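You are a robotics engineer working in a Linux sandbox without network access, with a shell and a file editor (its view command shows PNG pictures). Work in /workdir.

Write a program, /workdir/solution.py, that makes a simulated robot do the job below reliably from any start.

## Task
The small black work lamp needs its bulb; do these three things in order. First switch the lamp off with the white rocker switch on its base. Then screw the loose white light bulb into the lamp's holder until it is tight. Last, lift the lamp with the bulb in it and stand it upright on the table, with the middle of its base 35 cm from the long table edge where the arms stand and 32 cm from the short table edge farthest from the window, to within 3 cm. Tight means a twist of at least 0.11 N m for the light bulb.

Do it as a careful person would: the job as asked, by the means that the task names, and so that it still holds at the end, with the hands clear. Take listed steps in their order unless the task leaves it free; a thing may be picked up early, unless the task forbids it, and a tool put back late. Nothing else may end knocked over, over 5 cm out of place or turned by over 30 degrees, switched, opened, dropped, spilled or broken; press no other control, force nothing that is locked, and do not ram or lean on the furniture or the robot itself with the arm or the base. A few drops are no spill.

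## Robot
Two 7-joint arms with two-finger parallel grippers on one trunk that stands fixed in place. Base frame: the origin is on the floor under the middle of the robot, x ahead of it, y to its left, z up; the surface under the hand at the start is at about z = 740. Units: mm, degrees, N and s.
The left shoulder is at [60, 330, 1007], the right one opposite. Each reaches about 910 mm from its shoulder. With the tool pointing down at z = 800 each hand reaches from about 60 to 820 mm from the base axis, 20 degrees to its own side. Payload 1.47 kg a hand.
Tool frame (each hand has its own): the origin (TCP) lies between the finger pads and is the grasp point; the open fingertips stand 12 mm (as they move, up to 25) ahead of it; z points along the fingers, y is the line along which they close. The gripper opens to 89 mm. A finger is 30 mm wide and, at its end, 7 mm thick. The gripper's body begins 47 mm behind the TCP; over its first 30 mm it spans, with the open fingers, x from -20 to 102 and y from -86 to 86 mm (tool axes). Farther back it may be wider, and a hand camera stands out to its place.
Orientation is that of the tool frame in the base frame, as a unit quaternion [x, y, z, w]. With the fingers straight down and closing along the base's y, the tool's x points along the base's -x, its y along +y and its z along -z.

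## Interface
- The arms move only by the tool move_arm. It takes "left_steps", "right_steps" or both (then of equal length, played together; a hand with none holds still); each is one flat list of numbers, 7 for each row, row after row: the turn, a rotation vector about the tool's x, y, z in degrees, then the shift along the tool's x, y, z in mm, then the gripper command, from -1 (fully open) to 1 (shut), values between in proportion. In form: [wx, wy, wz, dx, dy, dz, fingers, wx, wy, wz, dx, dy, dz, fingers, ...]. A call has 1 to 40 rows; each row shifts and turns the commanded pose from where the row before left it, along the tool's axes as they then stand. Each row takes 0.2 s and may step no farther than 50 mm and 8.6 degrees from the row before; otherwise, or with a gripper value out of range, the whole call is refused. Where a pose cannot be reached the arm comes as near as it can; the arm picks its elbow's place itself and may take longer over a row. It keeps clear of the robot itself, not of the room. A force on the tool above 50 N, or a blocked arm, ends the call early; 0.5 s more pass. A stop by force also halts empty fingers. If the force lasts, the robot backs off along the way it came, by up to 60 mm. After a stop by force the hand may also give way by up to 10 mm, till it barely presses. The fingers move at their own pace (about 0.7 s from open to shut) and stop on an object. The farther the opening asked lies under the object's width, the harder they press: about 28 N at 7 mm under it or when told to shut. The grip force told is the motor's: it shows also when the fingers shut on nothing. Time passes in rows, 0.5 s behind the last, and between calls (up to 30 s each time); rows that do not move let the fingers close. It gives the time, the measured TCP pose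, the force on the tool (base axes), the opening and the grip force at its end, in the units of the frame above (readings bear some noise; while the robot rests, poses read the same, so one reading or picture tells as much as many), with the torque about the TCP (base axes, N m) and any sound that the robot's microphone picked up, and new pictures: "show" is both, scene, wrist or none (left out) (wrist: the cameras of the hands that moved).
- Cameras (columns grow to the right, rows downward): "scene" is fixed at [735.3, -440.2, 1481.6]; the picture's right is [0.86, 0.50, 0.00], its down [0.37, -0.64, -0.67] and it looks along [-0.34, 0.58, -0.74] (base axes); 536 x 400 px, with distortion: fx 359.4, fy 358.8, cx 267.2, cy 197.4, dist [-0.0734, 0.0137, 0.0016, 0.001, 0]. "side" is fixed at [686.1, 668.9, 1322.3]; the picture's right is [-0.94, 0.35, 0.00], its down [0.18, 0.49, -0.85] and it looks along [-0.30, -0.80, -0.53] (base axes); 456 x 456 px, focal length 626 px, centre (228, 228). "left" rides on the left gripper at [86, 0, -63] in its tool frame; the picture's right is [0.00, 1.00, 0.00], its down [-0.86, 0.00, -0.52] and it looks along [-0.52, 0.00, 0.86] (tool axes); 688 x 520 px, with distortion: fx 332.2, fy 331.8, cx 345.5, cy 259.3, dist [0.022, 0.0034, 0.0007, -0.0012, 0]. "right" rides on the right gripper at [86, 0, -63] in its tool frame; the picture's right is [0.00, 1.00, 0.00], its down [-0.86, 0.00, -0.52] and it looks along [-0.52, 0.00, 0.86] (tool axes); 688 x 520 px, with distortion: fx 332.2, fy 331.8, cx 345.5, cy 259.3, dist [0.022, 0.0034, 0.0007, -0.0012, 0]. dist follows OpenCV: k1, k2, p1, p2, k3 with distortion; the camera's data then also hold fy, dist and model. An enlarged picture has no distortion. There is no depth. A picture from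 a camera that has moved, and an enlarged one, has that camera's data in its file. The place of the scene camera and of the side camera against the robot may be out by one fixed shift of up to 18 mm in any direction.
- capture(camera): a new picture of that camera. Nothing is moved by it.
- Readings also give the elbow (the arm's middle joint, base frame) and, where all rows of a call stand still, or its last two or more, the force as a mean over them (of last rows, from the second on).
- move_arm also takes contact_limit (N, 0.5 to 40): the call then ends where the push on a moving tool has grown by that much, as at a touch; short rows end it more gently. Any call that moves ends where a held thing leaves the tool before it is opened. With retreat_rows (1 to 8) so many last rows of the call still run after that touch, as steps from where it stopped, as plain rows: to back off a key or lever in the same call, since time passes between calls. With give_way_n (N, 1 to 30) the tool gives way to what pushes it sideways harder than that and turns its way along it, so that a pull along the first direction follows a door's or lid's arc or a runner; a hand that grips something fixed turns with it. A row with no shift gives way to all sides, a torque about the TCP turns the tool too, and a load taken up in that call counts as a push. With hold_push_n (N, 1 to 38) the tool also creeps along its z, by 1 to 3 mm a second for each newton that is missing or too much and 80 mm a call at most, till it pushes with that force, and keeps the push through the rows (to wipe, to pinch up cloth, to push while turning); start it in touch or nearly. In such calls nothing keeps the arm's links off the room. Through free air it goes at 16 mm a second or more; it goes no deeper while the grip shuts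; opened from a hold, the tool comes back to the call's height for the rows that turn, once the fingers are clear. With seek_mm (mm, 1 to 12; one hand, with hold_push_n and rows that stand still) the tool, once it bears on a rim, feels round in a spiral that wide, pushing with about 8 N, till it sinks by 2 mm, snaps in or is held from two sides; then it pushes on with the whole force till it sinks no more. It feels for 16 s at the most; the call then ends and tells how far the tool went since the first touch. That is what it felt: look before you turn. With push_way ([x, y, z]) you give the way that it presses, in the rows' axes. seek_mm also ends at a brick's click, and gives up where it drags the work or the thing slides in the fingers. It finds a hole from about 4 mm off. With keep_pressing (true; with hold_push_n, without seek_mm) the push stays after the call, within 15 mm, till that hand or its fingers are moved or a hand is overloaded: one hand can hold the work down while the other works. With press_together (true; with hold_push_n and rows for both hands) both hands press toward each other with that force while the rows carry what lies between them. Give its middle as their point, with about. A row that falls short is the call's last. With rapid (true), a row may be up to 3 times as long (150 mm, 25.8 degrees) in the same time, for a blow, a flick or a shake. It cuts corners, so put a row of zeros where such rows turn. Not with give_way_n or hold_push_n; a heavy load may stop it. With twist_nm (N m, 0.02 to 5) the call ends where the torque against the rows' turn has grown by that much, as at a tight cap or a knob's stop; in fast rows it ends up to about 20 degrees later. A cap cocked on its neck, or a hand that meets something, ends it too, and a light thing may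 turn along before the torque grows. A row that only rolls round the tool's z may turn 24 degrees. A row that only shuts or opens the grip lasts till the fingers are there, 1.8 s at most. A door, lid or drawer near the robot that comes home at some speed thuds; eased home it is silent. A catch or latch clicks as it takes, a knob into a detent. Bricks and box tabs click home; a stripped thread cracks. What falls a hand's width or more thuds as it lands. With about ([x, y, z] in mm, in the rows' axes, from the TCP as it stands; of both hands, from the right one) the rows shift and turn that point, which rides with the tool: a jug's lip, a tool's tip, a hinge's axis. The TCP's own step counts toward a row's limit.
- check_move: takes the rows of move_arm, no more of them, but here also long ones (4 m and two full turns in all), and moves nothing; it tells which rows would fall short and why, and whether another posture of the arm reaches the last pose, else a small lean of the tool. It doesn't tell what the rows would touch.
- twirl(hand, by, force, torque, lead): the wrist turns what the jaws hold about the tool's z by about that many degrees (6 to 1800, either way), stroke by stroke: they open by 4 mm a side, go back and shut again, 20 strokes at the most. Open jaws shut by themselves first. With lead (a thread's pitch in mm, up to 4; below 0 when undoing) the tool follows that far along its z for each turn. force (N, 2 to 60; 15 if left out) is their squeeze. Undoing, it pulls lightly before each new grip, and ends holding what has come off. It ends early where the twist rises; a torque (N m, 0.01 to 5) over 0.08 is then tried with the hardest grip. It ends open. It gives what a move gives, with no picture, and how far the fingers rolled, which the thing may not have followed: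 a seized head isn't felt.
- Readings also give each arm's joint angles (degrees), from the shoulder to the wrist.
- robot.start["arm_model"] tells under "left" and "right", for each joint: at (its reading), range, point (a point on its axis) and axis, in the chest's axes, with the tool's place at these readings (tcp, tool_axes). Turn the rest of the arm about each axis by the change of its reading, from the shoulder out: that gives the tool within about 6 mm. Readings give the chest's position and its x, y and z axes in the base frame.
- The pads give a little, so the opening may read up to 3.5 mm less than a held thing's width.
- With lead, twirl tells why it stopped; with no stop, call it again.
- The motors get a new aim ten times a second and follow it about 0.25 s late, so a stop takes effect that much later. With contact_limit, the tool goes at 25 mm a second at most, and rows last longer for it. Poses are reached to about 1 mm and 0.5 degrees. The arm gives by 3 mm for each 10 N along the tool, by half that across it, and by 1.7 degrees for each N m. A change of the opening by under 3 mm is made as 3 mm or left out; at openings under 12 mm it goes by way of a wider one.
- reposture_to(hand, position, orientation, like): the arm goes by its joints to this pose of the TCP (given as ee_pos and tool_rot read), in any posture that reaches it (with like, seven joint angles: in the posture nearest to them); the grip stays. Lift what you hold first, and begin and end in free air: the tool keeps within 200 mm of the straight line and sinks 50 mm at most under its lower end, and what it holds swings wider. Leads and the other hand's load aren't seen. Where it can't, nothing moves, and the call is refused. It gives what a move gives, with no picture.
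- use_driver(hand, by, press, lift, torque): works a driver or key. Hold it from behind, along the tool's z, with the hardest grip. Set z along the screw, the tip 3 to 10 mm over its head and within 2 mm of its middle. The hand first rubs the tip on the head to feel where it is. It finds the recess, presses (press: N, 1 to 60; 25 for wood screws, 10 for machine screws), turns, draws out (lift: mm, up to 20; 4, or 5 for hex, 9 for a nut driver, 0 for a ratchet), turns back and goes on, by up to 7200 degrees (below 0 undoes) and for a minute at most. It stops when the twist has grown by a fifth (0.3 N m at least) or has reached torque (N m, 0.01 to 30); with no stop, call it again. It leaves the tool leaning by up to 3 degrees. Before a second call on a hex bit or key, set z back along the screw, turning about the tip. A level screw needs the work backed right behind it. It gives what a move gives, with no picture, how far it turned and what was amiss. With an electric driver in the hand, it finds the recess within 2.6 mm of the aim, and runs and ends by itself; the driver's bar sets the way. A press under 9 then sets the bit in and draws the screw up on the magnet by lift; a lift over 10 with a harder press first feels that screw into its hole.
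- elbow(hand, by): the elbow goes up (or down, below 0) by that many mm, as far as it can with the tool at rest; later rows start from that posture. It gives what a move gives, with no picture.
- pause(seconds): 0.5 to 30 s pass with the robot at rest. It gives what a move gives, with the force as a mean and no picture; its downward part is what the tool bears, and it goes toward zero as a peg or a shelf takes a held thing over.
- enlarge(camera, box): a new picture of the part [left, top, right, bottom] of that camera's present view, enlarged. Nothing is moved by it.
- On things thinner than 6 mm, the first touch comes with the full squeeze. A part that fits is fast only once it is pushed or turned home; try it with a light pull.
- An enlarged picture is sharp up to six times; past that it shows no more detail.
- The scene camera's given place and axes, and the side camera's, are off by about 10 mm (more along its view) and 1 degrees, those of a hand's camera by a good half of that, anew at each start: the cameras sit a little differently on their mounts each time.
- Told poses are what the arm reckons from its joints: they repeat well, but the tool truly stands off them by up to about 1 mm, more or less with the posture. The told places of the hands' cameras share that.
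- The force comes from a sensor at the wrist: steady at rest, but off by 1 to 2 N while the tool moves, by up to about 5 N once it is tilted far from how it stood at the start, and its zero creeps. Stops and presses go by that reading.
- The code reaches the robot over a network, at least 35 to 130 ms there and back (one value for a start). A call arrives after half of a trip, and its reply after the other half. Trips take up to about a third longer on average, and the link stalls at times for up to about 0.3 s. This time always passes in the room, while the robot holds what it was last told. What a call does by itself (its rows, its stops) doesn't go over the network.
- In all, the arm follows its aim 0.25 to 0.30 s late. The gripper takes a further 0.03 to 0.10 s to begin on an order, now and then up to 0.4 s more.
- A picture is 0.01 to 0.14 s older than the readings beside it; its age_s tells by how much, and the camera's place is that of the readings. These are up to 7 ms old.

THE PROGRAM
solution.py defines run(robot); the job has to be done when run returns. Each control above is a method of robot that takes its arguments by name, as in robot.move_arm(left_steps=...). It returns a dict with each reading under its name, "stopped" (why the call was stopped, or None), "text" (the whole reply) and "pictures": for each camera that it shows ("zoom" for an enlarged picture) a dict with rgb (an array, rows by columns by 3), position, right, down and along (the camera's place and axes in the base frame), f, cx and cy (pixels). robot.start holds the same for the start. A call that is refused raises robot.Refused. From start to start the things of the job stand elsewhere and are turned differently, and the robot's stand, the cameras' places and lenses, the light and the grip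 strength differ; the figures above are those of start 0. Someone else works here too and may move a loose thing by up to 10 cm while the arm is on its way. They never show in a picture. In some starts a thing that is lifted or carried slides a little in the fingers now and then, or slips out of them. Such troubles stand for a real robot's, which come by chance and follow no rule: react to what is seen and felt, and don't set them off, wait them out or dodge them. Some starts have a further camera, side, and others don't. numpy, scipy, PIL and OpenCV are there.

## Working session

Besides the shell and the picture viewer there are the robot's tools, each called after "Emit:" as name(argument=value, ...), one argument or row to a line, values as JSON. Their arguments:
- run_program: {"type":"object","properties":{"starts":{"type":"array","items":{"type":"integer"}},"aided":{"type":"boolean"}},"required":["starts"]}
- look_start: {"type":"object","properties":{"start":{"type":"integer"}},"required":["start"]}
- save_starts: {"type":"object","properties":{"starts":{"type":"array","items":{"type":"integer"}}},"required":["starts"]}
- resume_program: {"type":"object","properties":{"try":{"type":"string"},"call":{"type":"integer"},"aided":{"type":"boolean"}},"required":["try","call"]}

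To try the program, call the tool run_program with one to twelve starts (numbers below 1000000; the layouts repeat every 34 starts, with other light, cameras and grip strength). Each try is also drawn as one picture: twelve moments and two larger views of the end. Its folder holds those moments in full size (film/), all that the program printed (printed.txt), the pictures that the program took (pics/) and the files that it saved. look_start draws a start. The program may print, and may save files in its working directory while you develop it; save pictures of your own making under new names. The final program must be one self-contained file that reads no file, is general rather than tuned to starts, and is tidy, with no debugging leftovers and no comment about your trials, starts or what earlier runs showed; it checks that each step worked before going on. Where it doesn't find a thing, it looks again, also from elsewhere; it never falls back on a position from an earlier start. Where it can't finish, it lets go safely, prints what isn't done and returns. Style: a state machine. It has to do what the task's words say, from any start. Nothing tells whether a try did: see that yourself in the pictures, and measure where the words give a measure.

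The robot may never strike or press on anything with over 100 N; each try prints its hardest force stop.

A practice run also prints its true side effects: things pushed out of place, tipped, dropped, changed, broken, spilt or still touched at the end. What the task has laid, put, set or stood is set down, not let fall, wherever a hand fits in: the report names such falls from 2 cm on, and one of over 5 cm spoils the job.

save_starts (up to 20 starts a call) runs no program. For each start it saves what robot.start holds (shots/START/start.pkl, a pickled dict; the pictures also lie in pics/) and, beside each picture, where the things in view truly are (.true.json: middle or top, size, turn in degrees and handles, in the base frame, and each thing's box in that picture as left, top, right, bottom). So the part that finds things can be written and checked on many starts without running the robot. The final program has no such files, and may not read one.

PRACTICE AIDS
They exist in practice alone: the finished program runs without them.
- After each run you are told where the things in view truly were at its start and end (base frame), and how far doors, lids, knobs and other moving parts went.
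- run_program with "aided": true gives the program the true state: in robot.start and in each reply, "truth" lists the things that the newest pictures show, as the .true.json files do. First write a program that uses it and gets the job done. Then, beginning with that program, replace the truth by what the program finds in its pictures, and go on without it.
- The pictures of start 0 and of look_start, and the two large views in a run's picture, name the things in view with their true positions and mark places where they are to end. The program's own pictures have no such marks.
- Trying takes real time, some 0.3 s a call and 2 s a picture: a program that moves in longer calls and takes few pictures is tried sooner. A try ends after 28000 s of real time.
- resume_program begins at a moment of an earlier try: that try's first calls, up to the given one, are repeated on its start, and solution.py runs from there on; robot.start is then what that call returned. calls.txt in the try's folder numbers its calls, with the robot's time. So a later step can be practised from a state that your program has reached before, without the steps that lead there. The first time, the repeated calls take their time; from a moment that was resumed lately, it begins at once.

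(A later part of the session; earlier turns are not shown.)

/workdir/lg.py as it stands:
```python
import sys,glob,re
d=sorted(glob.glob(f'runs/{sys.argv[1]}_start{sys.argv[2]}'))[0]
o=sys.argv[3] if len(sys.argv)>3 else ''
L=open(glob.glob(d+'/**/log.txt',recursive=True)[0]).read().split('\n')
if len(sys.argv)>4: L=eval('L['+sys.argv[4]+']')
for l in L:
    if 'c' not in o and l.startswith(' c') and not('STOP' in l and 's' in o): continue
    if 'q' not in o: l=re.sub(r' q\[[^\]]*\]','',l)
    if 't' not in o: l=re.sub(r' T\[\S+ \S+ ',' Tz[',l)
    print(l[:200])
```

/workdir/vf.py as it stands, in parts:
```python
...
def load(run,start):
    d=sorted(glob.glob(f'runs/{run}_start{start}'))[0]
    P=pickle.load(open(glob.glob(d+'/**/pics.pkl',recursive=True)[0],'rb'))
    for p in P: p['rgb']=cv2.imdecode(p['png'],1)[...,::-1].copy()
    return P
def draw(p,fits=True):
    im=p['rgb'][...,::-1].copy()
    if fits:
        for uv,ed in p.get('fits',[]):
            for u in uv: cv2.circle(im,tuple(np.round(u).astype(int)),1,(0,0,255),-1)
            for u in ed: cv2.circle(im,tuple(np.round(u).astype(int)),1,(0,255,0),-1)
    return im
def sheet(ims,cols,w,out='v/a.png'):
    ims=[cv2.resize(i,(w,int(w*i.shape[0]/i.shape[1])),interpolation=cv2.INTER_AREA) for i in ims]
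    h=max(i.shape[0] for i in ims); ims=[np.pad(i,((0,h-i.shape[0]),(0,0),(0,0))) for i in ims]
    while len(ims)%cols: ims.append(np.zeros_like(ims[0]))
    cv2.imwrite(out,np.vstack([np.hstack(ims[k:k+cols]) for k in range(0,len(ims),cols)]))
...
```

```bash
cd /workdir && cat src/i_sight.py src/j_options.py src/e_rocker.py harness.py
```

```text
# ---------------------------------------------------------------- seeing

UPRIGHT = np.eye(3)
LYING_TILT = 78.3
STATIONS = [((300, 170, -15), (450, 160, 8), (430, 170, 25)), ((290, 200, -5), (400, 240, 14), (480, 150, 22))]


def looking(arm, target, side, dip, distance, roll):
    """The option of looking down at `target` from azimuth `side`, the camera rolled about its line of sight."""
    sight = -heading(side) * np.cos(np.radians(dip)) - UP * np.sin(np.radians(dip))
    axes = turn(np.radians(roll) * sight) @ leaning(side, CAMERA_DIP - dip)
    return Option(arm, [Pose(target - distance * sight - axes @ CAMERA_PLACE, axes)])


def lying_poses(view, globe):
    """Likely poses of a bulb that lies on its side, from the way that its white neck points."""
    sides = np.arange(0.0, 360.0, 3.0)
    axes = np.array([about_z(side) @ turn([0.0, np.radians(LYING_TILT), 0.0]) for side in sides])
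    neck = view.sample(view.pale, globe - np.arange(30.0, 52.0, 3.0)[:, None, None] * axes[:, :, 2]).mean(0)
    best = ndimage.gaussian_filter1d(neck, 5, mode="wrap").argmax()
    return [Pose(globe, axes[k % len(sides)]) for k in range(best - 8, best + 9, 2)]


def fit_lamp(view, guess, search, screens=()):
    """The lamp's fit near `guess`; where that is poor, the lamp is also sought leaning to any side."""
    fits = [Fit(view, LAMP, [guess], search, 2.0, screens)]
    if fits[0].support < 0.6:
        holder = guess.place(HOLDER_GRIP_HEIGHT * UP)
        tilts = [turn(np.radians(7) * axis) @ guess.axes for axis in heading(np.arange(0, 360, 45.0))]
        fits.append(Fit(view, LAMP, [Pose(holder - HOLDER_GRIP_HEIGHT * axes[:, 2], axes) for axes in tilts], search, 3.0, screens))
    return max(fits, key=lambda fit: fit.support)


class Sight:
    """What the cameras have found out about the lamp, the bulb and the room."""

    def __init__(self, arms, planner):
        self.arms, self.planner, self.things = arms, planner, planner.things
        self.views, self.surveyed, self.sighted = planner.room.views, [], []
        self.looks, self.surveys = Counter(), 0
        self.yaw = 0.0
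        for arm in arms:
            planner.room.add(View(arm.readings["pictures"][arm.side], arm.mount, arm.hand))

    @property
    def lamp(self):
        return self.things["lamp"]

    @property
    def bulb(self):
        return self.things["bulb"]

    def latest(self, count):
        return list(self.views)[-count:]

    def expect(self, name, pose):
        self.things[name] = Thing(LAMP if name == "lamp" else BULB, pose)
        self.planner.room.leave_out(pose.origin, 50 if name == "lamp" else 40)

    def expect_assembled(self, foot, height):
        self.expect("lamp", Pose(foot, UPRIGHT))
        self.expect("bulb", Pose(foot + height * UP, UPRIGHT))

    def survey(self, arms):
        """Looks over the table from six stations, from other ones every second time."""
        self.surveys += 1
        for (x, y, lean), sign in itertools.product(STATIONS[1 - self.surveys % 2], (1, -1)):
            arm = max(arms, key=lambda arm: sign * arm.shoulder[1])
            station = Pose(on_table((x, sign * y), 335), leaning(180, lean))
            self.planner.approach([Option(arm, [station])], OPEN, alone=len(arms) == 1)
            self.planner.room.add(arm.view())
        self.surveyed = self.latest(6)

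    def look(self, arms, target, sides):
        """Brings one of the hands' cameras to look at `target` from one of the azimuths `sides`; gives that arm."""
        options = [looking(arm, target, side, dip, distance, roll) for distance in (240, 300) for side in sides
                   for dip in (50, 58) for roll in (0, 30, -30) for arm in arms]
        arm = self.planner.approach(options, OPEN, margins=(20, 25, 25)).arm
        self.planner.room.add(arm.view())
        return arm

    def look_at_lamp(self, arms, sides):
        return self.look(arms, self.lamp.pose.place(33 * UP), sides)

    def look_at_switch(self, arms):
        sides = sorted(range(90, 271, 15), key=lambda side: abs(abs(wrap(side - self.yaw)) - 70) + abs(side - 220) / 4)
        return self.look_at_lamp(arms, sides[:5])

    def measure_lamp(self, arm):
        """Measures the standing lamp from where the hand is, which also improves the cameras' calibration."""
        screens = [thing for thing in self.things.values() if thing is not self.lamp]
        fit = Fit(arm.view(self.lamp.hull), LAMP, [self.lamp.pose], 20, screens=screens)
        if fit.support < 0.6:
            raise Trouble("the lamp is not where it was expected")
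        shift = (fit.pose.origin - self.lamp.pose.origin) * [1, 1, 0]
        if self.looks[arm] >= 2 and np.linalg.norm(shift) > 4:
            self.expect("lamp", self.lamp.pose.shifted(shift))
        if not self.lamp.sightings:
            self.sighted.append(self.lamp)
        self.lamp.sightings.append(fit)
        self.looks[arm] += 1
        calibrate([each.mount for each in self.arms], self.sighted)
        return fit

    def read_switch(self, fits):
        """Notes how the lamp is turned, and gives how much its rocker looks switched off."""
        reading = read_rocker(fits)
        if not reading:
            raise Trouble("the switch was not seen")
        self.yaw += wrap(reading[0] - self.yaw)
        return reading[1]

    def measure_bulb(self, view, guesses, search):
        """Measures the bulb while it is out of the lamp, on the table or in the hand."""
        fit = max((Fit(view, BULB, [guess], search, 5.0, [self.lamp]) for guess in guesses), key=lambda fit: fit.support)
        if fit.support < 0.55:
            raise Trouble("the bulb is not where it was expected")
        return fit.pose

    def find_bulb(self):
        """Finds the loose bulb, standing or lying, in the last survey and measures it from near by."""
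        found = [(*best_place([globe_likeness(view, GRID + height * UP) for view in self.surveyed]), height)
                 for height in (CAP_DEPTH, GLOBE_RADIUS)]
        foot, likeness, height = max(found, key=lambda place: place[1])
        if likeness < 0.3:
            raise Trouble("the bulb was not found")
        globe = foot + height * UP
        self.expect("bulb", Pose(globe, UPRIGHT))
        arm = self.look(self.arms, globe, sorted(range(120, 271, 15), key=lambda side: abs(side - 225)))
        view = arm.view(on_table(globe) + np.r_[80 * heading(np.arange(0, 360, 45.0)), [110 * UP]])
        self.expect("bulb", self.measure_bulb(view, [self.bulb.pose] if height == CAP_DEPTH else lying_poses(view, globe), 12))

    def measure_assembled(self, arm):
        """Measures the lamp with the bulb in its holder; gives the lamp's fit and the height of the globe."""
        view = arm.view(np.r_[self.lamp.hull, self.bulb.hull])
        lamp = fit_lamp(view, self.lamp.pose, 15, [self.bulb])
        if lamp.support < 0.55:
            raise Trouble("the lamp is not where it was expected")
        guess = Pose(lamp.pose.place((self.bulb.pose.origin[2] - TABLE_Z) * UP), lamp.pose.axes)
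        bulb = Fit(view, BULB, [guess], 8, 2.0, [Thing(LAMP, lamp.pose)])
        if bulb.support < 0.5:
            raise Trouble("the bulb is not in the holder")
        height = lamp.pose.local(bulb.pose.place(-45 * UP))[2] + 45
        foot = on_table(lamp.pose.place(HOLDER_GRIP_HEIGHT * UP))
        self.expect_assembled(foot if np.linalg.norm(foot - self.lamp.pose.origin) > 2.5 else self.lamp.pose.origin, height)
        return lamp, height


# ---------------------------------------------------------------- ways of doing the steps

SIDES = 240, 210, 270, 180, 150, 120, 90
HOVER_HEIGHT = RIM_HEIGHT + CAP_DEPTH + 6
LAMP_LIFT = 43.0
Stroke = namedtuple("Stroke", "lean side span")


def press_options(planner, arms, foot, yaw):
    """Tool poses in which the lowest edge of the shut fingertips holds the rocker's outer end down, best first."""
    spot, ahead, beside = Pose(foot, about_z(yaw)).place(on_rocker([(5.3, 0), (6.3, 0), (5.3, 1)], ROCKER_OFF))
    normal = np.cross(ahead - spot, beside - spot)
    gripper = Gripper(SHUT)
    tip = np.array([(x, y, gripper.reach) for x in (-15, 15) for y in (-6.5, 6.5)])
    backs = tip * [0.55, 2, 1] - 8 * UP
    poses, costs = [], []
    for side, lean, roll in itertools.product(range(0, 360, 10), (20, 30, 40, 50), range(-180, 180, 15)):
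        axes = leaning(side, lean, roll)
        heights = tip @ axes.T @ normal
        weights = np.exp(heights.min() - heights)
        proud = (backs @ axes.T @ normal).min() - heights.min()
        if proud > -0.5:
            poses.append(Pose(spot - axes @ (weights @ tip / weights.sum()), axes))
            costs.append(lean / 60 - 0.3 * np.cos(np.radians(side - 180)) - 0.2 * min(weights.sum(), 2) - 0.3 * min(proud, 2.5))
    body = gripper.points[gripper.points[:, 2] < 5]
    room, things, _ = np.minimum(*(planner.gaps([pose.shifted(up * UP) for pose in poses], body) for up in (0, 15)))
    merit = np.minimum(room, 45) / 25 + np.minimum(things, 13) / 5 - costs
    return [Option(arm, [poses[k].shifted(45 * UP - 65 * poses[k].axes[:, 2]), poses[k]])
            for k in np.argsort(-merit) if things[k] >= 5 for arm in arms]


def holding(held, globe, side):
    """The tool pose that has the bulb, `held` in the tool frame, upright at `globe`, the camera at azimuth `side`."""
    down = -held.axes[:, 2]
    outward = unit(CAMERA_PLACE - (CAMERA_PLACE @ down) * down)
    axes = about_z(side) @ np.array([outward, np.cross(-down, outward), -down])
    return Pose(globe - axes @ held.origin, axes)


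def insertion(held, foot, side):
    return [holding(held, foot + height * UP, side) for height in (HOVER_HEIGHT + 20, INSERTED)]


def pick_options(arms, bulb, foot):
    """Holds on the globe with which the cap can be lowered into the lamp at `foot`."""
    standing = bulb.axes[2, 2] > 0.9
    if standing:
        grasps = [Pose(bulb.origin, leaning(side, lean)) for lean in (20, 30) for side in SIDES]
    else:
        sides = azimuth(bulb.axes[:, 2]) + np.array([0, 15, -15, 30, -30])
        grasps = [Pose(bulb.origin + 5 * UP, leaning(side, lean, 180)) for side in sides for lean in (45, 35, 25, 15)]
    for grasp, arm in itertools.product(grasps, arms):
        poses = [grasp.shifted(-80 * grasp.axes[:, 2]), grasp, Pose(on_table(bulb.origin, HOVER_HEIGHT + 20), grasp.axes)]
        onward = insertion(grasp.relative(bulb), foot, azimuth(grasp.axes[:, 0])) if standing else []
        yield Option(arm, poses + onward)


def swing(stroke, globe):
    return [Pose(globe, leaning(stroke.side - turned, stroke.lean)) for turned in (0, stroke.span)]


def stroke_options(planner, arms, globe):
    """Swings of a leaning hand about the lamp's axis that are clear of the room, best first."""
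    sides, found = np.arange(60, 301, 10), []
    for lean in (20, 30):
        room = planner.gaps([Pose(globe, leaning(side, lean)) for side in sides], Gripper(AJAR).points)[0]
        for (rank, arm), span, k in itertools.product(enumerate(arms), (140, 110, 80, 60), range(len(sides))):
            if k >= span // 10:
                merit = min(room[k - span // 10:k + 1].min(), 40) / 20 + span / 100 - lean / 50
                found.append((merit - abs(sides[k] - span / 2 - 220) / 300 - rank / 2, arm, Stroke(lean, sides[k], span)))
    for _, arm, stroke in sorted(found, key=lambda entry: -entry[0]):
        yield Option(arm, swing(stroke, globe), stroke)


def stepped_back(pose):
    return pose.shifted(-80 * unit(pose.axes[:, 2] * [1, 1, 0]))


def carry_options(arms, foot, goal, winding):
    """Ways to carry the lamp by its holder while turning it by `winding`, which unwinds the cord from its base.

    Where one hold can't turn it far enough, the lamp goes only as far as the cord that is still wound allows.
    """
    most = max(abs(winding) - 25, 0)
    for amount in np.linspace(most, min(most, 40), 1 + int(most // 30)):
        degrees = np.sign(winding) * amount
        shortfall = max(abs(winding - degrees) - 60, 0) / max(np.linalg.norm(goal - foot), 1)
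        shift = (goal - foot) * max(1 - shortfall, 0)
        for middle, lean, arm in itertools.product((180, 190, 170, 200, 160, 215, 145, 230, 130, 250, 110), (55, 65), arms):
            take = Pose(foot + HOLDER_GRIP_HEIGHT * UP, leaning(middle - degrees / 2, lean))
            way = [take.turned(t * degrees, foot).shifted(t * t * shift + LAMP_LIFT * UP) for t in np.linspace(0, 1, 7)]
            put = way[-1].shifted(-LAMP_LIFT * UP)
            yield Option(arm, [stepped_back(take), take, *way, put, stepped_back(put)])


ROCKER_PIVOT = np.array([24.7, 2.1, 17.4])
ROCKER_HALF = np.array([9.65, 6.6])
ROCKER_TOP = 4.4
ROCKER_ON, ROCKER_OFF = 1.5, -18.5


def on_rocker(xy, tilt):
    """Points of the rocker's face, whose outer end is raised by `tilt` degrees, in the frame of the lamp's base."""
    return ROCKER_PIVOT + np.c_[xy, np.full(len(xy), ROCKER_TOP)] @ turn([0.0, -np.radians(tilt), 0.0]).T


def in_picture(fit, points, yaws):
    """Pixels of points on the lamp's base, turned by each of `yaws`, and whether the holder leaves them in sight."""
    turned = np.array([points @ about_z(yaw).T for yaw in yaws])
    return fit.view.project(fit.pose.place(turned)), ~LAMP.hides(turned, fit.pose.local(fit.view.eye))


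ROCKER_PATCH = on_rocker(np.array([(a, b) for a in (-7, -2.5, 2.5, 7) for b in (-4.5, 0, 4.5)]), 0)


def rocker_yaw(fits):
    """The lamp's turn at which a white patch lies where its rocker is, and how much of that patch was seen."""
    yaws = np.arange(0.0, 360.0, 3.0)
    score = np.zeros(len(yaws))
    for fit in fits:
        uv, seen = in_picture(fit, ROCKER_PATCH, yaws)
        white = ramp(fit.view.blueness, 0.1, 0.2) * ramp(fit.view.light, -0.3, -0.1)
        score += np.mean(seen * (2 * fit.view.pixels(white, uv) - 1), axis=1)
    score = ndimage.gaussian_filter1d(score, 1.5, mode="wrap")
    return yaws[score.argmax()], score.max()


def rocker_match(fit, yaws, tilts):
    """How well the outline of the rocker's face fits one picture, for each tilt and each turn of the lamp."""
    view = fit.view
    uv, seen = in_picture(fit, ROCKER_PATCH, [np.mean(yaws)])
    if seen.mean() < 0.3:
        return np.zeros((len(tilts), len(yaws)))
    light, blueness = (np.median(view.pixels(image, uv[seen])) for image in (view.light, view.blueness))
    face = ramp(view.light - light, -0.2, -0.06) * ramp(view.blueness - blueness, -0.16, -0.06)
    corners = np.array([(1, 1), (-1, 1), (-1, -1), (1, -1), (1, 1)]) * ROCKER_HALF
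    rim = np.concatenate([np.linspace(a, b, 12)[1:-1] for a, b in zip(corners, corners[1:])])
    outward = np.repeat([(0, 1), (-1, 0), (0, -1), (1, 0)], 10, axis=0)
    slack = np.array(list(itertools.product((-0.6, 0, 0.6), repeat=2)))[:, None, None] * fit.scale
    table = []
    for tilt in tilts:
        score = 0.0
        for margin in (0.4, 1.0):
            inner, _ = in_picture(fit, on_rocker(rim - margin * outward, tilt), yaws)
            outer, seen = in_picture(fit, on_rocker(rim + margin * outward, tilt), yaws)
            score = score + np.mean(seen * (view.pixels(face, inner + slack) - view.pixels(face, outer + slack)), -1) / 2
        table.append(score.max(0))
    return np.array(table)


def read_rocker(fits):
    """The lamp's turn, and by how much "off" fits better than "on"; None if too little of the rocker was seen."""
    yaw, amount = rocker_yaw(fits)
    if amount < 0.6:
        return None
    yaws = yaw + np.arange(-12, 12.1, 1.0)
    on, off = sum(rocker_match(fit, yaws, (ROCKER_ON, ROCKER_OFF)) for fit in fits)
    return yaws[np.maximum(on, off).argmax()], off.max() - on.max()


CORD_EXIT = -68.0


def unwinding_turns(views, foot, yaw, toward):
    """Turns of the lamp that may make its cord leave toward azimuth `toward`, not wound round the base; likeliest first."""
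    def likelihood(degrees):
        out = heading(yaw + CORD_EXIT + np.linspace(0, degrees, 24))
        spots = np.arange(43.0, 110.0, 1.5)[:, None, None] * out + 3 * UP
        found, seen = 0.0, 0.0
        for view in views:
            free = ~LAMP.hides(spots - 2 * out, view.eye - foot)
            cord = view.sample(view.dark, foot + spots) * view.sample(view.ground.astype(np.float32), foot + spots + 10 * out)
            found, seen = found + free[0] * (cord * free).max(0), seen + free[0]
        return np.sum(found / np.maximum(seen, 1)) / max(np.count_nonzero(seen), 1) - abs(degrees) / 500

    short = wrap(toward - yaw - CORD_EXIT)
    best, other = sorted((short, short - 360 * np.sign(short)), key=likelihood, reverse=True)
    return [best, other] if abs(other) < 250 else [best]


# ======== development harness (not part of the final program)
import resource as _res, pickle as _pk, time as _time, traceback as _tb
_LOG=open('log.txt','w'); _PICS=[]; _FITS=[]; _T={}; _L={}; _S={}
def _f(x,n=1):
    return '['+' '.join(f'{v:.{n}f}' for v in np.ravel(x))+']'
def _log(*a): _LOG.write(" ".join(map(str,a))+"\n"); _LOG.flush()
class _Proxy:
    def __init__(s,r): s._r=r; s.start=r.start; s.Refused=r.Refused; s.n=0; s._truth(r.start)
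    def _truth(s,r):
        t=r.get('truth')
        if isinstance(t,dict): t=t.get('things',t)
        for x in t or []:
            old=_L.get(x['name']); _T[x['name']]=x; _L.setdefault(x['name'],x)
            if x['name'] in('work lamp','light bulb') and (old is None or np.linalg.norm(np.subtract(old['centre'],x['centre']))>1.5 or old['tilt']!=x['tilt'] or abs(old['yaw']-x['yaw'])>3): _L[x['name']]=x; _log('  TRUTH',x['name'],x['centre'],'yaw',x['yaw'],'tilt',x['tilt'])
            if x['name']=='lamp switch' and (old is None or old['now']!=x['now']): _L[x['name']]=x; _log('  TRUTH switch',x['now'])
            if x['name'] not in('work lamp','light bulb','lamp cord','lamp switch') and old and 'centre' in x and np.linalg.norm(np.subtract(old['centre'],x['centre']))>3 and x['name'] not in('memory stick','memory module'): _L[x['name']]=x; _log('  TRUTH other',x['name'],old['centre'],x['centre'])
    def __getattr__(s,name):
        def f(**kw):
            s.n+=1
            try: r=_inject(s._r,name,kw) or getattr(s._r,name)(**kw)
            except s._r.Refused as e: _log('  REFUSED',name,str(e)[:300],name[0]=='r' and (_f(kw['position']),_f(kw['like'],0))); raise
            h='left' if 'left_steps' in kw or kw.get('hand')=='left' or kw.get('camera')=='left' else 'right' if name!='pause' else _S.get('h','right')
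            _S['h']=h
            if name not in('capture','enlarge'):
                n=len(kw.get(h+'_steps',[]))//7
                _log(f" c{s.n} {name[:5]} {h[0]} n{n}",*(f'{k[:5]}={v:.2f}' for k,v in kw.items() if k in('contact_limit','twist_nm')),f"t{r['clock']:.0f}",_f(r[h+'_ee_pos']),'F'+_f(r[h+'_force']),'T'+_f(r[h+'_ft_torque'],3),f"w{r[h+'_width']}",'q'+_f(r[h+'_joint angles'],0),('STOP '+r['stopped'][:110]) if r['stopped'] else '',*[f'{k}={v}' for k,v in r.items() if 'sound' in k or 'hear' in k])
            s._truth(r)
            for c,p in r.get('pictures',{}).items():
                q={k:v for k,v in p.items() if k!='rgb'}; q['png']=cv2.imencode('.jpg',p['rgb'][...,::-1],[cv2.IMWRITE_JPEG_QUALITY,97])[1]
                _PICS.append(dict(q,cam=c,src=h,call=s.n,truth=dict(_T),state=_S.get('state'),mounts=[a.mount.copy() for a in _S['job'].arms],hand=(r.get(h+'_ee_pos'),r.get(h+'_tool_rot'),r.get(h+'_width'))))
            return r
        return f
def _hook(cls,name,after):
    g=getattr(cls,name)
    def f(self,*a,**k):
        r=g(self,*a,**k); after(self,r,*a); return r
    f.__name__=name; setattr(cls,name,f)
import os as _os
try: _START=int(_os.getcwd().split('start')[-1])
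except ValueError: _START=0
_MODE=_START//1000
_DONE=set()
def _once(k):
    if k in _DONE: return False
    _DONE.add(k); _log('!! INJECT',k); return True
def _inject(r,name,kw):
    st=_S.get('state'); j=_S.get('job')
    if name!='move_arm' or not j or not j.arm: return
    key=j.arm.side+'_steps'; rows=kw.get(key)
    if not rows: return
    n={(1,'pick_bulb'):1,(2,'insert_bulb'):3,(9,'pick_bulb'):3,(5,'lift_lamp'):5,(6,'carry_lamp'):6}.get((_MODE,st))
    if n and (j.held_bulb or j.held_lamp) and len(rows)>=7*n and _once('slip'):
        r.move_arm(**{key:rows[:7*n]}); a=np.radians(_START*47.0); _MODE in(1,2,9) and r.move_arm(**{key:[8*np.cos(a),8*np.sin(a),0,0,0,0,1.0]*4}); r.move_arm(**{key:[0]*6+[-0.9]}); out=r.move_arm(**{key:[0]*6+[1.0]})
        out['stopped']='injected: the held thing left the tool'; return out
    if _MODE==7 and st=='insert_bulb' and kw.get('contact_limit')==6 and _once('miss'):
        r.move_arm(**{key:[0,0,0,0,9,0,1.0]})
def _fake(j,name):
    def sh(what,v):
        for w in what: j.planner.things[w].pose=j.planner.things[w].pose.shifted(np.r_[v,0]); j.planner.things[w].sightings=[]
    if _MODE==3 and name=='press_switch' and _once('lamp moved'): j.sight.expect('lamp',j.sight.lamp.pose.shifted(np.array([-50,30,0])))
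    if _MODE==3 and name=='pick_bulb' and _once('bulb moved'): sh(['bulb'],[-40,-30])
    if _MODE==4 and name=='insert_bulb' and _once('slide'):
        o,a=j.held_bulb; j.held_bulb=Pose(o+[5,0,-8],turn([0,0.25,0])@a); j.sight.expect('lamp',j.sight.lamp.pose.shifted(np.array([-45,-25,0])))
    if _MODE==8 and name=='reach_bulb' and _once('moved1'): j.sight.expect_assembled(j.foot+[-30,-25,0],INSERTED)
    if _MODE==8 and name=='lift_lamp' and _once('moved2'): j.sight.expect_assembled(j.foot+[-60,10,0],SEATED)
def _state(name):
    g=getattr(Job,name)
    def f(self):
        _S['state']=name; _fake(self,name); _log('==',name,'cpu%.0f'%_time.process_time(),'mem%d'%(_res.getrusage(0).ru_maxrss/1024)); return g(self)
    f.__name__=name; setattr(Job,name,f)
for _n in [n for n in vars(Job) if n in _STATES]: _state(_n)
def _fitlog(s,r,*a):
    _log('  fit','LAMP' if s.shape is LAMP else 'BULB',_f(s.pose.origin),'ax'+_f(np.degrees(s.pose.axes[:2,2])),'sup%.2f/%d'%(s.support,s.count),'pic',len(_PICS)-1)
    t=_T.get('work lamp' if s.shape is LAMP else 'light bulb'); _FITS.append(dict(shape='L' if s.shape is LAMP else 'B',state=_S.get('state'),rel=tuple(s.relative),pose=tuple(s.pose),truth=t,pic=len(_PICS)-1,sup=s.support,cam=s.view.camera()))
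    _PICS[-1].setdefault('fits',[]).append((s.trace(s.pose)[1],s.found))
_hook(Fit,'__init__',_fitlog)
_hook(Planner,'can_work',lambda s,r,o,j:not r and np.array_equal(j,o.arm.joints) and _log('!! awkward',o.arm.side,_f(np.degrees(j),0)))
_hook(Arm,'go_home',lambda s,r:_log('!! home',s.side))
_hook(Planner,'way_out',lambda s,r,arm,j,pose,pts:r[0] is None and pose.gap(arm.pose)[0]<1e-6 and _log('!! no way out',arm.side))
_hook(Sight,'measure_lamp',lambda s,r,arm:_log('  obs lamp',_f(s.lamp.pose.origin),'mount',_f(arm.mount[:3])))
_hook(Job,'screw_bulb',lambda s,r:_log('  screwed %.0f'%s.screwed))
_hook(Job,'study_lamp',lambda s,r:_log('  goal',_f(s.goal),'unwind %.0f'%(s.unwound_yaws[0]-s.sight.yaw)))
_bp=best_place
def best_place(m):
    r=_bp(m); _log('  place',_f(r[0]),'%.2f'%r[1]); return r
_hook(Planner,'approach',lambda s,r,*a:_log('  option',r.arm.side,'lean%.0f side%.0f cam%.0f'%(np.degrees(np.arccos(np.clip(-r.poses[0].axes[2,2],-1,1))),azimuth(-r.poses[0].axes[:,2])%360,azimuth(r.poses[0].axes[:,0])%360),r.detail and _f(r.detail,0),'gaps',_f(np.min(s.gaps(r.poses,Gripper(r.arm.opening).points),axis=1),0),'cpu%.0f'%_time.process_time()))
_hook(Sight,'measure_assembled',lambda s,r,*a:_log('  height %.1f'%r[1]))
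_rr=read_rocker
def read_rocker(fits):
    r=_rr(fits); _log('  rocker',r and _f(r,2)); return r
_print=print
def print(*a): _print(*a); _log('!!',*a)
def run(robot):
    import os; _log('cwd',os.getcwd(),[k for k in robot.start if 'left' not in k and 'right' not in k])
    job=Job(_Proxy(robot)); _S['job']=job
    try: job.run()
    except Exception: _log(_tb.format_exc()); print(_tb.format_exc()[-400:])
    finally:
        _pk.dump(_FITS,open('fits.pkl','wb')); _pk.dump(_PICS,open('pics.pkl','wb'))
        np.save('heights.npy',job.planner.room.heights())
```

```bash
cd /workdir && ls runs/025* && python lg.py 025 2009 | sed -n '1,200p' | grep -n -A40 "INJECT" | cut -c1-220; python lg.py 025 2108 | grep -A50 "INJECT" | cut -c1-200; cat vf.py pl.py
```

```text
runs/025_start1023:
calls.txt
film
film.png
fits.pkl
heights.npy
log.txt
pics
pics.pkl
printed.txt
solution.py

runs/025_start1101:
calls.txt
film
film.png
fits.pkl
heights.npy
log.txt
pics
pics.pkl
printed.txt
solution.py

runs/025_start1202:
calls.txt
film
film.png
fits.pkl
heights.npy
log.txt
pics
pics.pkl
printed.txt
solution.py

runs/025_start2009:
calls.txt
film
film.png
fits.pkl
heights.npy
log.txt
pics
pics.pkl
printed.txt
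solution.py

runs/025_start2108:
calls.txt
film
film.png
fits.pkl
heights.npy
log.txt
pics
pics.pkl
printed.txt
solution.py

runs/025_start4005:
calls.txt
film
film.png
fits.pkl
heights.npy
log.txt
pics
pics.pkl
printed.txt
solution.py

runs/025_start6006:
calls.txt
film
film.png
fits.pkl
heights.npy
log.txt
pics
pics.pkl
printed.txt
solution.py

runs/025_start9003:
calls.txt
film
film.png
fits.pkl
heights.npy
log.txt
pics
pics.pkl
printed.txt
solution.py
53:!! INJECT slip
54-!! insert_bulb: the right hand did not get there (injected: the held thing left the tool)
55-== recover cpu40 mem348
56-!! no way out right
57-  TRUTH light bulb [598.0, -316.0, 762.0] yaw -36.0 tilt 79
58-!! recover: the right hand did not get there (out of reach)
59-== recover cpu40 mem348
60-== survey cpu40 mem348
61-  option left lean5 side360 cam180 None gaps [217 150 322] cpu40
62-  option right lean5 side360 cam180 None gaps [217 150 322] cpu41
63-  option left lean14 side180 cam180 None gaps [260 150 320] cpu42
64-  option right lean14 side180 cam180 None gaps [260 150 320] cpu42
65-  option left lean22 side180 cam180 None gaps [237 129 318] cpu43
66-  option right lean22 side180 cam180 None gaps [253 150 318] cpu44
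67-  place [596.0 84.0 740.0] 0.86
68-  place [572.0 244.0 740.0] 0.32
69-== study_lamp cpu46 mem365
70-  option right lean9 side185 cam185 None gaps [124 72 154] cpu47
71-  fit LAMP [600.2 89.0 740.0] ax[0.1 0.1] sup0.87/204 pic 28
72-  obs lamp [600.3 89.1 740.0] mount [-4.2 -2.1 3.0]
73-  option right lean9 side255 cam255 None gaps [120 72 154] cpu50
74-  fit LAMP [599.9 88.2 740.0] ax[-0.3 0.1] sup0.93/204 pic 30
75-  obs lamp [600.2 88.6 740.0] mount [-4.8 -2.0 3.1]
76-  option left lean9 side185 cam185 None gaps [117 72 154] cpu55
77-  fit LAMP [599.4 88.2 740.4] ax[-0.3 0.0] sup0.88/202 pic 32
78-  obs lamp [599.9 88.5 740.0] mount [-0.5 6.5 5.2]
79-  option left lean19 side204 cam280 None gaps [149 69 135] cpu59
80-  fit LAMP [600.2 88.6 740.4] ax[-0.3 -0.3] sup0.92/202 pic 34
81-  obs lamp [599.9 88.5 740.0] mount [-0.7 6.6 5.3]
82-  rocker [200.00 1.43]
83-  goal [628.5 -36.1 740.0] unwind -42
84-== find_bulb cpu62 mem378
85-  place [564.0 -316.0 740.0] 0.75
86-  place [612.0 -336.0 740.0] 0.80
87-  option right lean9 side225 cam225 None gaps [60 113 147] cpu64
88-  fit BULB [610.9 -337.9 765.4] ax[-5.6 -55.4] sup0.37/120 pic 36
89-  fit BULB [610.2 -338.5 766.5] ax[2.9 -55.4] sup0.39/122 pic 36
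90-  fit BULB [609.6 -338.9 767.4] ax[9.6 -55.9] sup0.39/123 pic 36
91-  fit BULB [609.8 -338.7 767.1] ax[13.4 -54.1] sup0.38/123 pic 36
92-  fit BULB [609.0 -339.4 768.3] ax[24.6 -50.3] sup0.80/122 pic 36
93-  fit BULB [608.8 -339.5 768.5] ax[24.8 -50.3] sup0.98/121 pic 36
!! INJECT slip
  TRUTH light bulb [642.0, 56.0, 785.0] yaw -29.0 tilt 180
!! insert_bulb: the right hand did not get there (injected: the held thing left the tool)
== recover cpu39 mem341
  TRUTH light bulb [647.0, 36.0, 748.0] yaw -29.0 tilt 161
  TRUTH light bulb [640.0, 86.0, 735.0] yaw -30.0 tilt 179
  TRUTH light bulb [641.0, 197.0, 762.0] yaw 32.0 tilt 79
== survey cpu39 mem341
  option left lean5 side360 cam180 None gaps [217 150 322] cpu39
  option right lean5 side360 cam180 None gaps [217 150 322] cpu40
  option left lean14 side180 cam180 None gaps [246 150 320] cpu40
  option right lean14 side180 cam180 None gaps [257 150 320] cpu41
  option left lean22 side180 cam180 None gaps [219 108 318] cpu42
  option right lean22 side180 cam180 None gaps [234 150 318] cpu43
  place [560.0 124.0 740.0] 0.79
  place [532.0 172.0 740.0] 0.25
== study_lamp cpu45 mem357
  option right lean9 side185 cam185 None gaps [85 72 154] cpu46
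  fit LAMP [562.4 130.4 740.5] ax[0.2 0.1] sup0.87/205 pic 28
  obs lamp [562.8 130.5 740.0] mount [-0.7 -3.8 -7.0]
  option right lean9 side255 cam255 None gaps [109 72 154] cpu49
  fit LAMP [563.0 130.7 739.9] ax[-0.1 0.3] sup0.89/204 pic 30
  obs lamp [562.8 130.7 740.0] mount [-0.7 -4.1 -7.0]
  option left lean9 side185 cam185 None gaps [79 72 154] cpu53
  fit LAMP [563.0 130.5 740.6] ax[-0.1 -0.1] sup0.90/203 pic 32
  obs lamp [562.9 130.6 740.0] mount [-0.3 1.7 9.8]
  option left lean9 side255 cam255 None gaps [109 72 154] cpu56
  fit LAMP [562.6 130.0 740.4] ax[0.0 -0.0] sup0.91/202 pic 34
  obs lamp [562.9 130.5 740.0] mount [-0.3 1.7 10.0]
  rocker [22.00 0.48]
  goal [579.4 -34.8 740.0] unwind 136
== find_bulb cpu60 mem387
  place [604.0 184.0 740.0] 0.80
  place [656.0 180.0 740.0] 0.88
  option left lean9 side225 cam225 None gaps [65 48 147] cpu62
  fit BULB [658.6 180.3 767.7] ax[-0.0 -54.3] sup0.37/120 pic 36
  fit BULB [659.0 180.5 767.1] ax[11.2 -54.5] sup0.38/122 pic 36
  fit BULB [659.0 180.5 767.2] ax[13.7 -53.2] sup0.39/122 pic 36
  fit BULB [659.0 180.6 767.1] ax[21.5 -51.5] sup0.36/121 pic 36
  fit BULB [659.1 180.6 767.0] ax[23.8 -49.8] sup0.45/121 pic 36
  fit BULB [657.5 179.5 769.1] ax[35.5 -43.4] sup0.52/121 pic 36
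  fit BULB [658.5 180.1 768.0] ax[39.1 -40.2] sup0.98/122 pic 36
  fit BULB [658.6 180.2 767.8] ax[39.2 -40.1] sup0.97/122 pic 36
  fit BULB [659.5 180.9 766.5] ax[44.3 -34.6] sup0.49/119 pic 36
== pick_bulb cpu67 mem392
!! pick_bulb: no clear way was found
== recover cpu68 mem392
== survey cpu68 mem392
  option left lean15 side360 cam180 None gaps [226 124 320] cpu68
  option right lean15 side360 cam180 None gaps [223 123 320] cpu70
  option left lean8 side180 cam180 None gaps [225 111 321] cpu71
# vf.py RUN START idx[,idx..] [cols] [width] -> v/a.png
import sys,glob,pickle,cv2,numpy as np
def load(run,start):
    d=sorted(glob.glob(f'runs/{run}_start{start}'))[0]
    P=pickle.load(open(glob.glob(d+'/**/pics.pkl',recursive=True)[0],'rb'))
    for p in P: p['rgb']=cv2.imdecode(p['png'],1)[...,::-1].copy()
    return P
def draw(p,fits=True):
    im=p['rgb'][...,::-1].copy()
    if fits:
        for uv,ed in p.get('fits',[]):
            for u in uv: cv2.circle(im,tuple(np.round(u).astype(int)),1,(0,0,255),-1)
            for u in ed: cv2.circle(im,tuple(np.round(u).astype(int)),1,(0,255,0),-1)
    return im
def sheet(ims,cols,w,out='v/a.png'):
    ims=[cv2.resize(i,(w,int(w*i.shape[0]/i.shape[1])),interpolation=cv2.INTER_AREA) for i in ims]
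    h=max(i.shape[0] for i in ims); ims=[np.pad(i,((0,h-i.shape[0]),(0,0),(0,0))) for i in ims]
    while len(ims)%cols: ims.append(np.zeros_like(ims[0]))
    cv2.imwrite(out,np.vstack([np.hstack(ims[k:k+cols]) for k in range(0,len(ims),cols)]))
if __name__=='__main__':
    P=load(sys.argv[1],sys.argv[2])
    idx=range(len(P)) if sys.argv[3]=='all' else [int(i) for i in sys.argv[3].split(',')]
    cols=int(sys.argv[4]) if len(sys.argv)>4 else 2; w=int(sys.argv[5]) if len(sys.argv)>5 else 600
    ims=[]
    for i in idx:
        im=draw(P[i],len(sys.argv)<7); cv2.putText(im,f"{i} {P[i]['state']} c{P[i]['call']}",(5,22),0,0.7,(0,255,255),2); ims.append(im)
    sheet(ims,cols,w)
# offline planning feasibility
import S,sys,time,glob; from S import *; from truth import things,start
H=np.load('runs/018_start21/heights.npy'); T0=np.array([630,-120])
class Rb:
    class Refused(Exception): pass
def setup(s,lamp=None,yaw=None,bulb=None):
    r=Rb(); r.start=start(s); t=things(s); j=Job(r); T=np.array(t['table corner']['top'],float)
    room=j.planner.room; hh=ndimage.shift(H,(T[:2]-T0)/6,order=0,mode='nearest'); room.heights=lambda:hh
    j.goal=T+[0,40,0]
    j.planner.things['lamp']=Thing(LAMP,Pose(on_table(t['work lamp']['centre'] if lamp is None else T[:2]+lamp),UPRIGHT))
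    j.planner.things['bulb']=Thing(BULB,Pose(on_table(t['light bulb']['centre'] if bulb is None else T[:2]+bulb,CAP_DEPTH),UPRIGHT))
    j.yaw=(t['work lamp']['yaw']-90 if yaw is None else yaw)
    ex=(j.yaw-68)%360; j.unwound_yaw=j.yaw+(90-ex if ex<290 else 450-ex)
    return j
def first(j,options,opening,margins=(10,4,6)):
    g=Gripper(opening).points; t=time.time(); n=0
    for k,o in enumerate(options):
        if j.planner.fits(o,g,margins):
            n+=1
            if j.planner.fresh_way(o,g)[1]: return o,f"{o.arm.side[0]} {n}/{k} room{j.planner.gaps(o.poses,g)[0].min():.0f} {time.time()-t:.0f}s"
    return None,f'NONE({n}) {time.time()-t:.0f}s'
def lean(p): return 'L%.0f/%.0f/%.0f'%(np.degrees(np.arccos(-p.axes[2,2])),azimuth(-p.axes[:,2])%360,azimuth(p.axes[:,0])%360)
def test(j,name):
    out=[name]
    o,m=first(j,press_options(j.planner,j.arms,j.foot,j.yaw),SHUT,(10,2,6)); out+=['| press',m,o and lean(o.poses[0])]
    o,m=first(j,pick_options(j.near_arms(j.sight.bulb.pose.origin),j.sight.bulb.pose,j.foot),AJAR,(15,5,3)); out+=['| pick',m,o and lean(o.poses[0])]
    j.planner.things['bulb']=Thing(BULB,Pose(j.foot+160*UP,UPRIGHT))
    o,m=first(j,stroke_options(j.planner,j.near_arms(j.foot),j.foot+160*UP),AJAR); out+=['| str',m,o and '%d/%d/%d'%o.detail]
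    j.yaw-=15
    o,m=first(j,carry_options(j.near_arms(j.foot),j.foot,j.goal,j.unwound_yaw-j.yaw),AJAR); out+=['| carry',m,o and '%s>%s w%.0f %s'%(lean(o.poses[1])[:-4],lean(o.poses[-1])[4:7],j.unwound_yaw-j.yaw,'' if np.linalg.norm(on_table(o.poses[-2].origin)-j.goal)<1 else 'SHORT%.0f'%np.linalg.norm(on_table(o.poses[-2].origin)-j.goal))]
    print(*out,flush=True)
if __name__=='__main__':
    for s in eval(sys.argv[1]): test(setup(s),f'{s:2d}')
```

```bash
cd /workdir && python lg.py 025 9003 | grep -A70 "INJECT" | cut -c1-200; for s in 1023 1101 1202; do python lg.py 025 $s | grep "TRUTH light" | head -8; done
```

```text
!! INJECT slip
  TRUTH light bulb [472.0, -26.0, 762.0] yaw -125.0 tilt 79
!! pick_bulb: the right hand did not get there (injected: the held thing left the tool)
== recover cpu40 mem341
== survey cpu40 mem341
  option left lean5 side360 cam180 None gaps [217 150 322] cpu40
  option right lean5 side360 cam180 None gaps [217 150 322] cpu41
  option left lean14 side180 cam180 None gaps [226 150 320] cpu42
  option right lean14 side180 cam180 None gaps [244 150 320] cpu43
  option left lean22 side180 cam180 None gaps [204 101 318] cpu44
  option right lean22 side180 cam180 None gaps [188 150 318] cpu45
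  place [540.0 128.0 740.0] 0.89
  place [516.0 136.0 740.0] 0.26
== study_lamp cpu46 mem357
  option right lean9 side185 cam185 None gaps [72 72 154] cpu47
  fit LAMP [544.9 130.7 739.8] ax[-0.3 0.2] sup0.87/203 pic 27
  obs lamp [544.6 130.9 740.0] mount [-2.7 3.3 -0.3]
  option right lean9 side255 cam255 None gaps [83 72 154] cpu51
  fit LAMP [545.0 130.1 739.7] ax[-0.3 -0.1] sup0.91/203 pic 29
  obs lamp [545.0 130.5 740.0] mount [-3.0 3.6 -0.1]
  option left lean9 side185 cam185 None gaps [69 72 154] cpu54
  fit LAMP [544.8 130.4 740.3] ax[-0.3 -0.1] sup0.89/204 pic 31
  obs lamp [544.9 130.5 740.0] mount [6.0 -2.7 2.7]
  option left lean9 side255 cam255 None gaps [83 72 154] cpu58
  fit LAMP [544.7 130.6 740.3] ax[-0.1 -0.3] sup0.88/203 pic 33
  obs lamp [544.8 130.5 740.0] mount [6.0 -2.6 2.7]
  rocker [96.00 0.78]
  goal [530.0 -34.8 740.0] unwind 62
== find_bulb cpu61 mem388
  place [572.0 260.0 740.0] 0.69
  place [460.0 -12.0 740.0] 0.90
  option left lean9 side225 cam225 None gaps [174 113 147] cpu63
  fit BULB [458.9 -5.8 766.0] ax[-46.9 -29.7] sup0.32/112 pic 35
  fit BULB [457.6 -7.9 769.0] ax[-45.1 -33.0] sup0.32/113 pic 35
  fit BULB [458.5 -6.2 766.6] ax[-39.4 -40.1] sup0.29/117 pic 35
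  fit BULB [458.6 -6.1 766.5] ax[-34.6 -43.7] sup0.27/115 pic 35
  fit BULB [458.6 -5.8 766.1] ax[-29.7 -47.5] sup0.27/116 pic 35
  fit BULB [458.7 -5.9 766.1] ax[-24.7 -49.7] sup0.26/116 pic 35
  fit BULB [458.9 -6.0 765.8] ax[-17.8 -53.2] sup0.25/120 pic 35
  fit BULB [459.1 -5.9 765.6] ax[-11.0 -54.7] sup0.25/122 pic 35
  fit BULB [459.7 -5.5 764.8] ax[-7.5 -55.6] sup0.24/123 pic 35
!! find_bulb: the bulb is not where it was expected
== recover cpu68 mem392
== survey cpu69 mem394
  option left lean15 side360 cam180 None gaps [224 150 320] cpu69
  option right lean15 side360 cam180 None gaps [224 150 320] cpu70
  option left lean8 side180 cam180 None gaps [211 104 321] cpu71
  option right lean8 side180 cam180 None gaps [196 150 321] cpu73
  option left lean25 side180 cam180 None gaps [216 125 318] cpu74
  option right lean25 side180 cam180 None gaps [241 150 318] cpu75
  place [540.0 128.0 740.0] 0.87
  place [564.0 116.0 740.0] 0.23
== study_lamp cpu76 mem397
  option right lean9 side185 cam185 None gaps [72 72 154] cpu78
  fit LAMP [545.2 130.8 739.7] ax[-0.2 0.1] sup0.87/203 pic 43
  obs lamp [544.9 130.9 740.0] mount [-3.0 3.7 -0.2]
  option right lean9 side255 cam255 None gaps [83 72 154] cpu82
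  fit LAMP [545.2 130.5 739.9] ax[-0.2 -0.0] sup0.92/204 pic 45
  obs lamp [545.0 130.7 740.0] mount [-3.1 3.8 -0.2]
  option left lean9 side185 cam185 None gaps [68 72 154] cpu86
  fit LAMP [545.2 130.3 740.1] ax[-0.2 -0.0] sup0.90/204 pic 47
  obs lamp [545.0 130.5 740.0] mount [6.0 -2.5 2.7]
  option left lean9 side255 cam255 None gaps [83 72 154] cpu90
  fit LAMP [544.6 130.6 740.2] ax[-0.0 -0.2] sup0.88/203 pic 49
  obs lamp [544.9 130.5 740.0] mount [6.0 -2.5 2.8]
  rocker [97.00 0.81]
  goal [530.0 -34.8 740.0] unwind 61
== find_bulb cpu94 mem397
  place [436.0 12.0 740.0] 0.84
  place [460.0 -12.0 740.0] 0.89
  option left lean9 side225 cam225 None gaps [174 113 147] cpu97
  TRUTH light bulb [600.0, -50.0, 792.0] yaw -90.0 tilt 0
  TRUTH light bulb [576.0, -66.0, 762.0] yaw -140.0 tilt 79
  TRUTH light bulb [578.0, -66.0, 934.0] yaw -140.0 tilt 76
  TRUTH light bulb [600.0, 88.0, 922.0] yaw -32.0 tilt 1
  TRUTH light bulb [599.0, 87.0, 899.0] yaw -31.0 tilt 1
  TRUTH light bulb [599.0, 89.0, 875.0] yaw -31.0 tilt 0
  TRUTH light bulb [600.0, 89.0, 874.0] yaw -151.0 tilt 0
  TRUTH light bulb [600.0, 89.0, 873.0] yaw 89.0 tilt 0
  TRUTH light bulb [600.0, -100.0, 792.0] yaw -90.0 tilt 0
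  TRUTH light bulb [598.0, -100.0, 762.0] yaw -48.0 tilt 79
  TRUTH light bulb [597.0, -102.0, 932.0] yaw -51.0 tilt 77
  TRUTH light bulb [703.0, -22.0, 921.0] yaw -1.0 tilt 3
  TRUTH light bulb [702.0, -24.0, 900.0] yaw 0.0 tilt 1
  TRUTH light bulb [702.0, -24.0, 875.0] yaw 0.0 tilt 0
  TRUTH light bulb [702.0, -24.0, 875.0] yaw -40.0 tilt 0
  TRUTH light bulb [701.0, -23.0, 875.0] yaw -40.0 tilt 1
  TRUTH light bulb [550.0, -50.0, 792.0] yaw -90.0 tilt 0
  TRUTH light bulb [551.0, -50.0, 792.0] yaw -90.0 tilt 1
  TRUTH light bulb [613.0, -55.0, 761.0] yaw -178.0 tilt 79
  TRUTH light bulb [615.0, -56.0, 934.0] yaw -176.0 tilt 79
  TRUTH light bulb [631.0, 29.0, 922.0] yaw -147.0 tilt 1
  TRUTH light bulb [630.0, 30.0, 921.0] yaw -147.0 tilt 1
  TRUTH light bulb [627.0, 28.0, 899.0] yaw -147.0 tilt 1
  TRUTH light bulb [628.0, 31.0, 901.0] yaw -147.0 tilt 1
```

```bash
cd /workdir && python - <<'E'
from vf import *
ims=[]
for s,idx in((9003,[34,35]),(2108,[35,36]),(2009,[35,36])):
    P=load('025',s)
    for i in idx:
        im=draw(P[i],False); cv2.putText(im,f"{s} {i}",(5,22),0,0.7,(0,255,255),2); ims.append(im)
sheet(ims,2,560)
E
```

```text
(no output)
```

View /workdir/v/a.png

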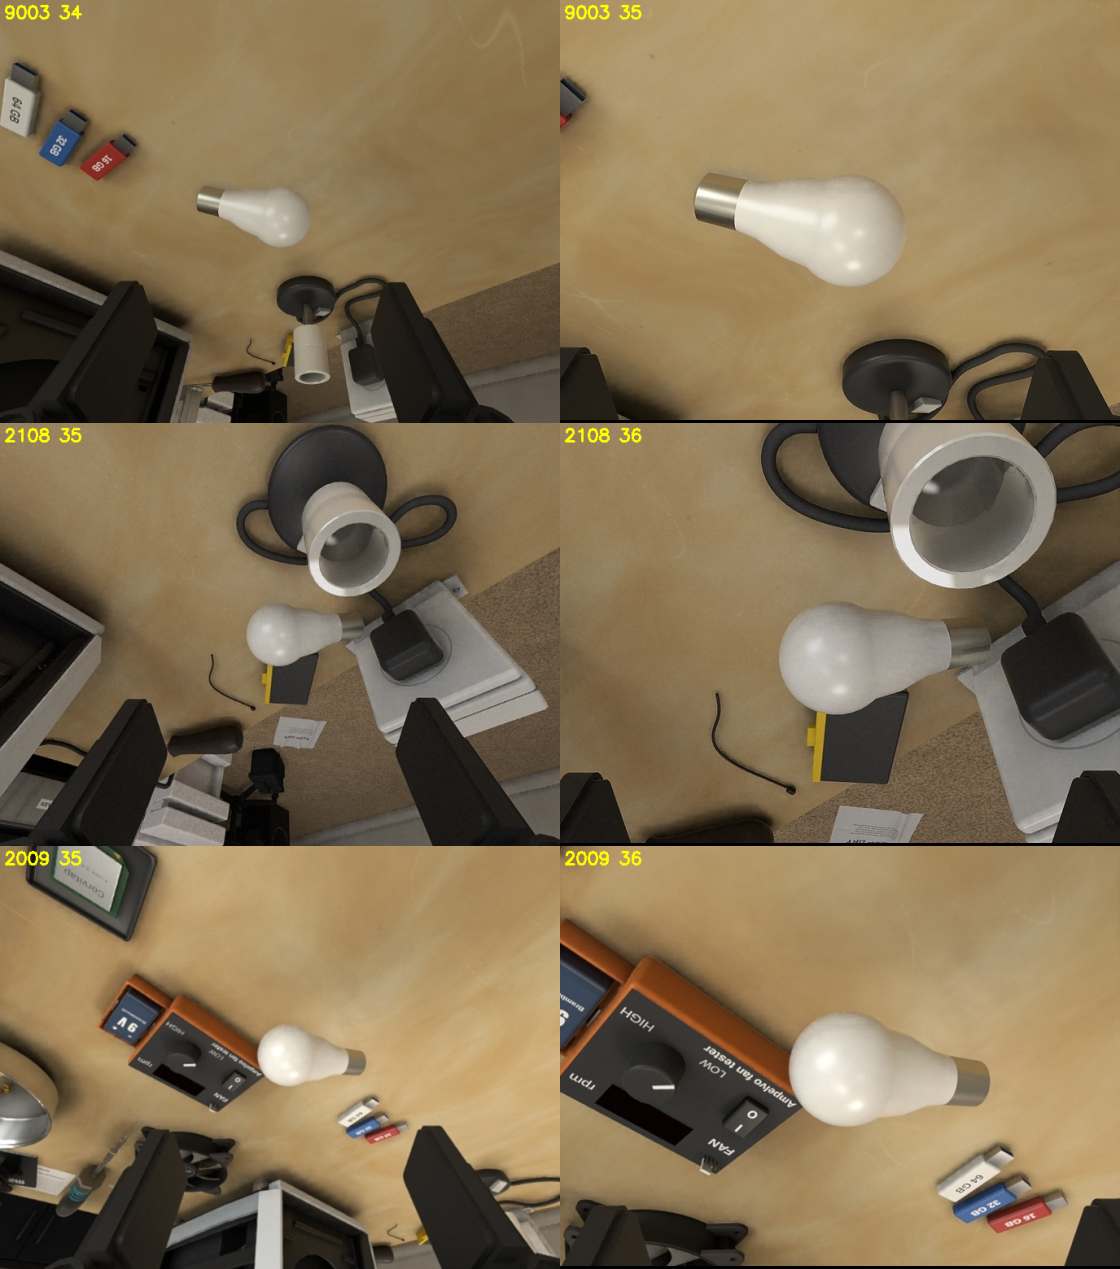

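```bash
cd /workdir && ls runs | wc -l; grep -l "STOP" runs/*/log.txt | wc -l; grep -h "STOP" runs/*/log.txt | sed 's/.*STOP //' | sed 's/[0-9.]\+/N/g' | cut -c1-70 | sort | uniq -c | sort -rn; grep "STOP" runs/*/log.txt | grep -i -E "slip|left the|leav|slid" | grep -v inject | cut -c1-260; cat lg.py
```

```text
73
49
    234 stopped in row N (left hand): the torque grew by the amount asked; the
     99 stopped in row N (left hand): the force on the tool changed by as much
     69 stopped in row N (right hand): the force on the tool changed by as muc
     39 stopped in row N (right hand): the torque grew by the amount asked; th
     12 injected: the held thing left the tool
      2 stopped in row N (left hand): the force on the tool passed its limit a
      2 stopped in row N (left hand): the arm was blocked; the commanded pose 
      1 stopped in row N (right hand): the force on the tool passed its limit 
import sys,glob,re
d=sorted(glob.glob(f'runs/{sys.argv[1]}_start{sys.argv[2]}'))[0]
o=sys.argv[3] if len(sys.argv)>3 else ''
L=open(glob.glob(d+'/**/log.txt',recursive=True)[0]).read().split('\n')
if len(sys.argv)>4: L=eval('L['+sys.argv[4]+']')
for l in L:
    if 'c' not in o and l.startswith(' c') and not('STOP' in l and 's' in o): continue
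    if 'q' not in o: l=re.sub(r' q\[[^\]]*\]','',l)
    if 't' not in o: l=re.sub(r' T\[\S+ \S+ ',' Tz[',l)
    print(l[:200])
```

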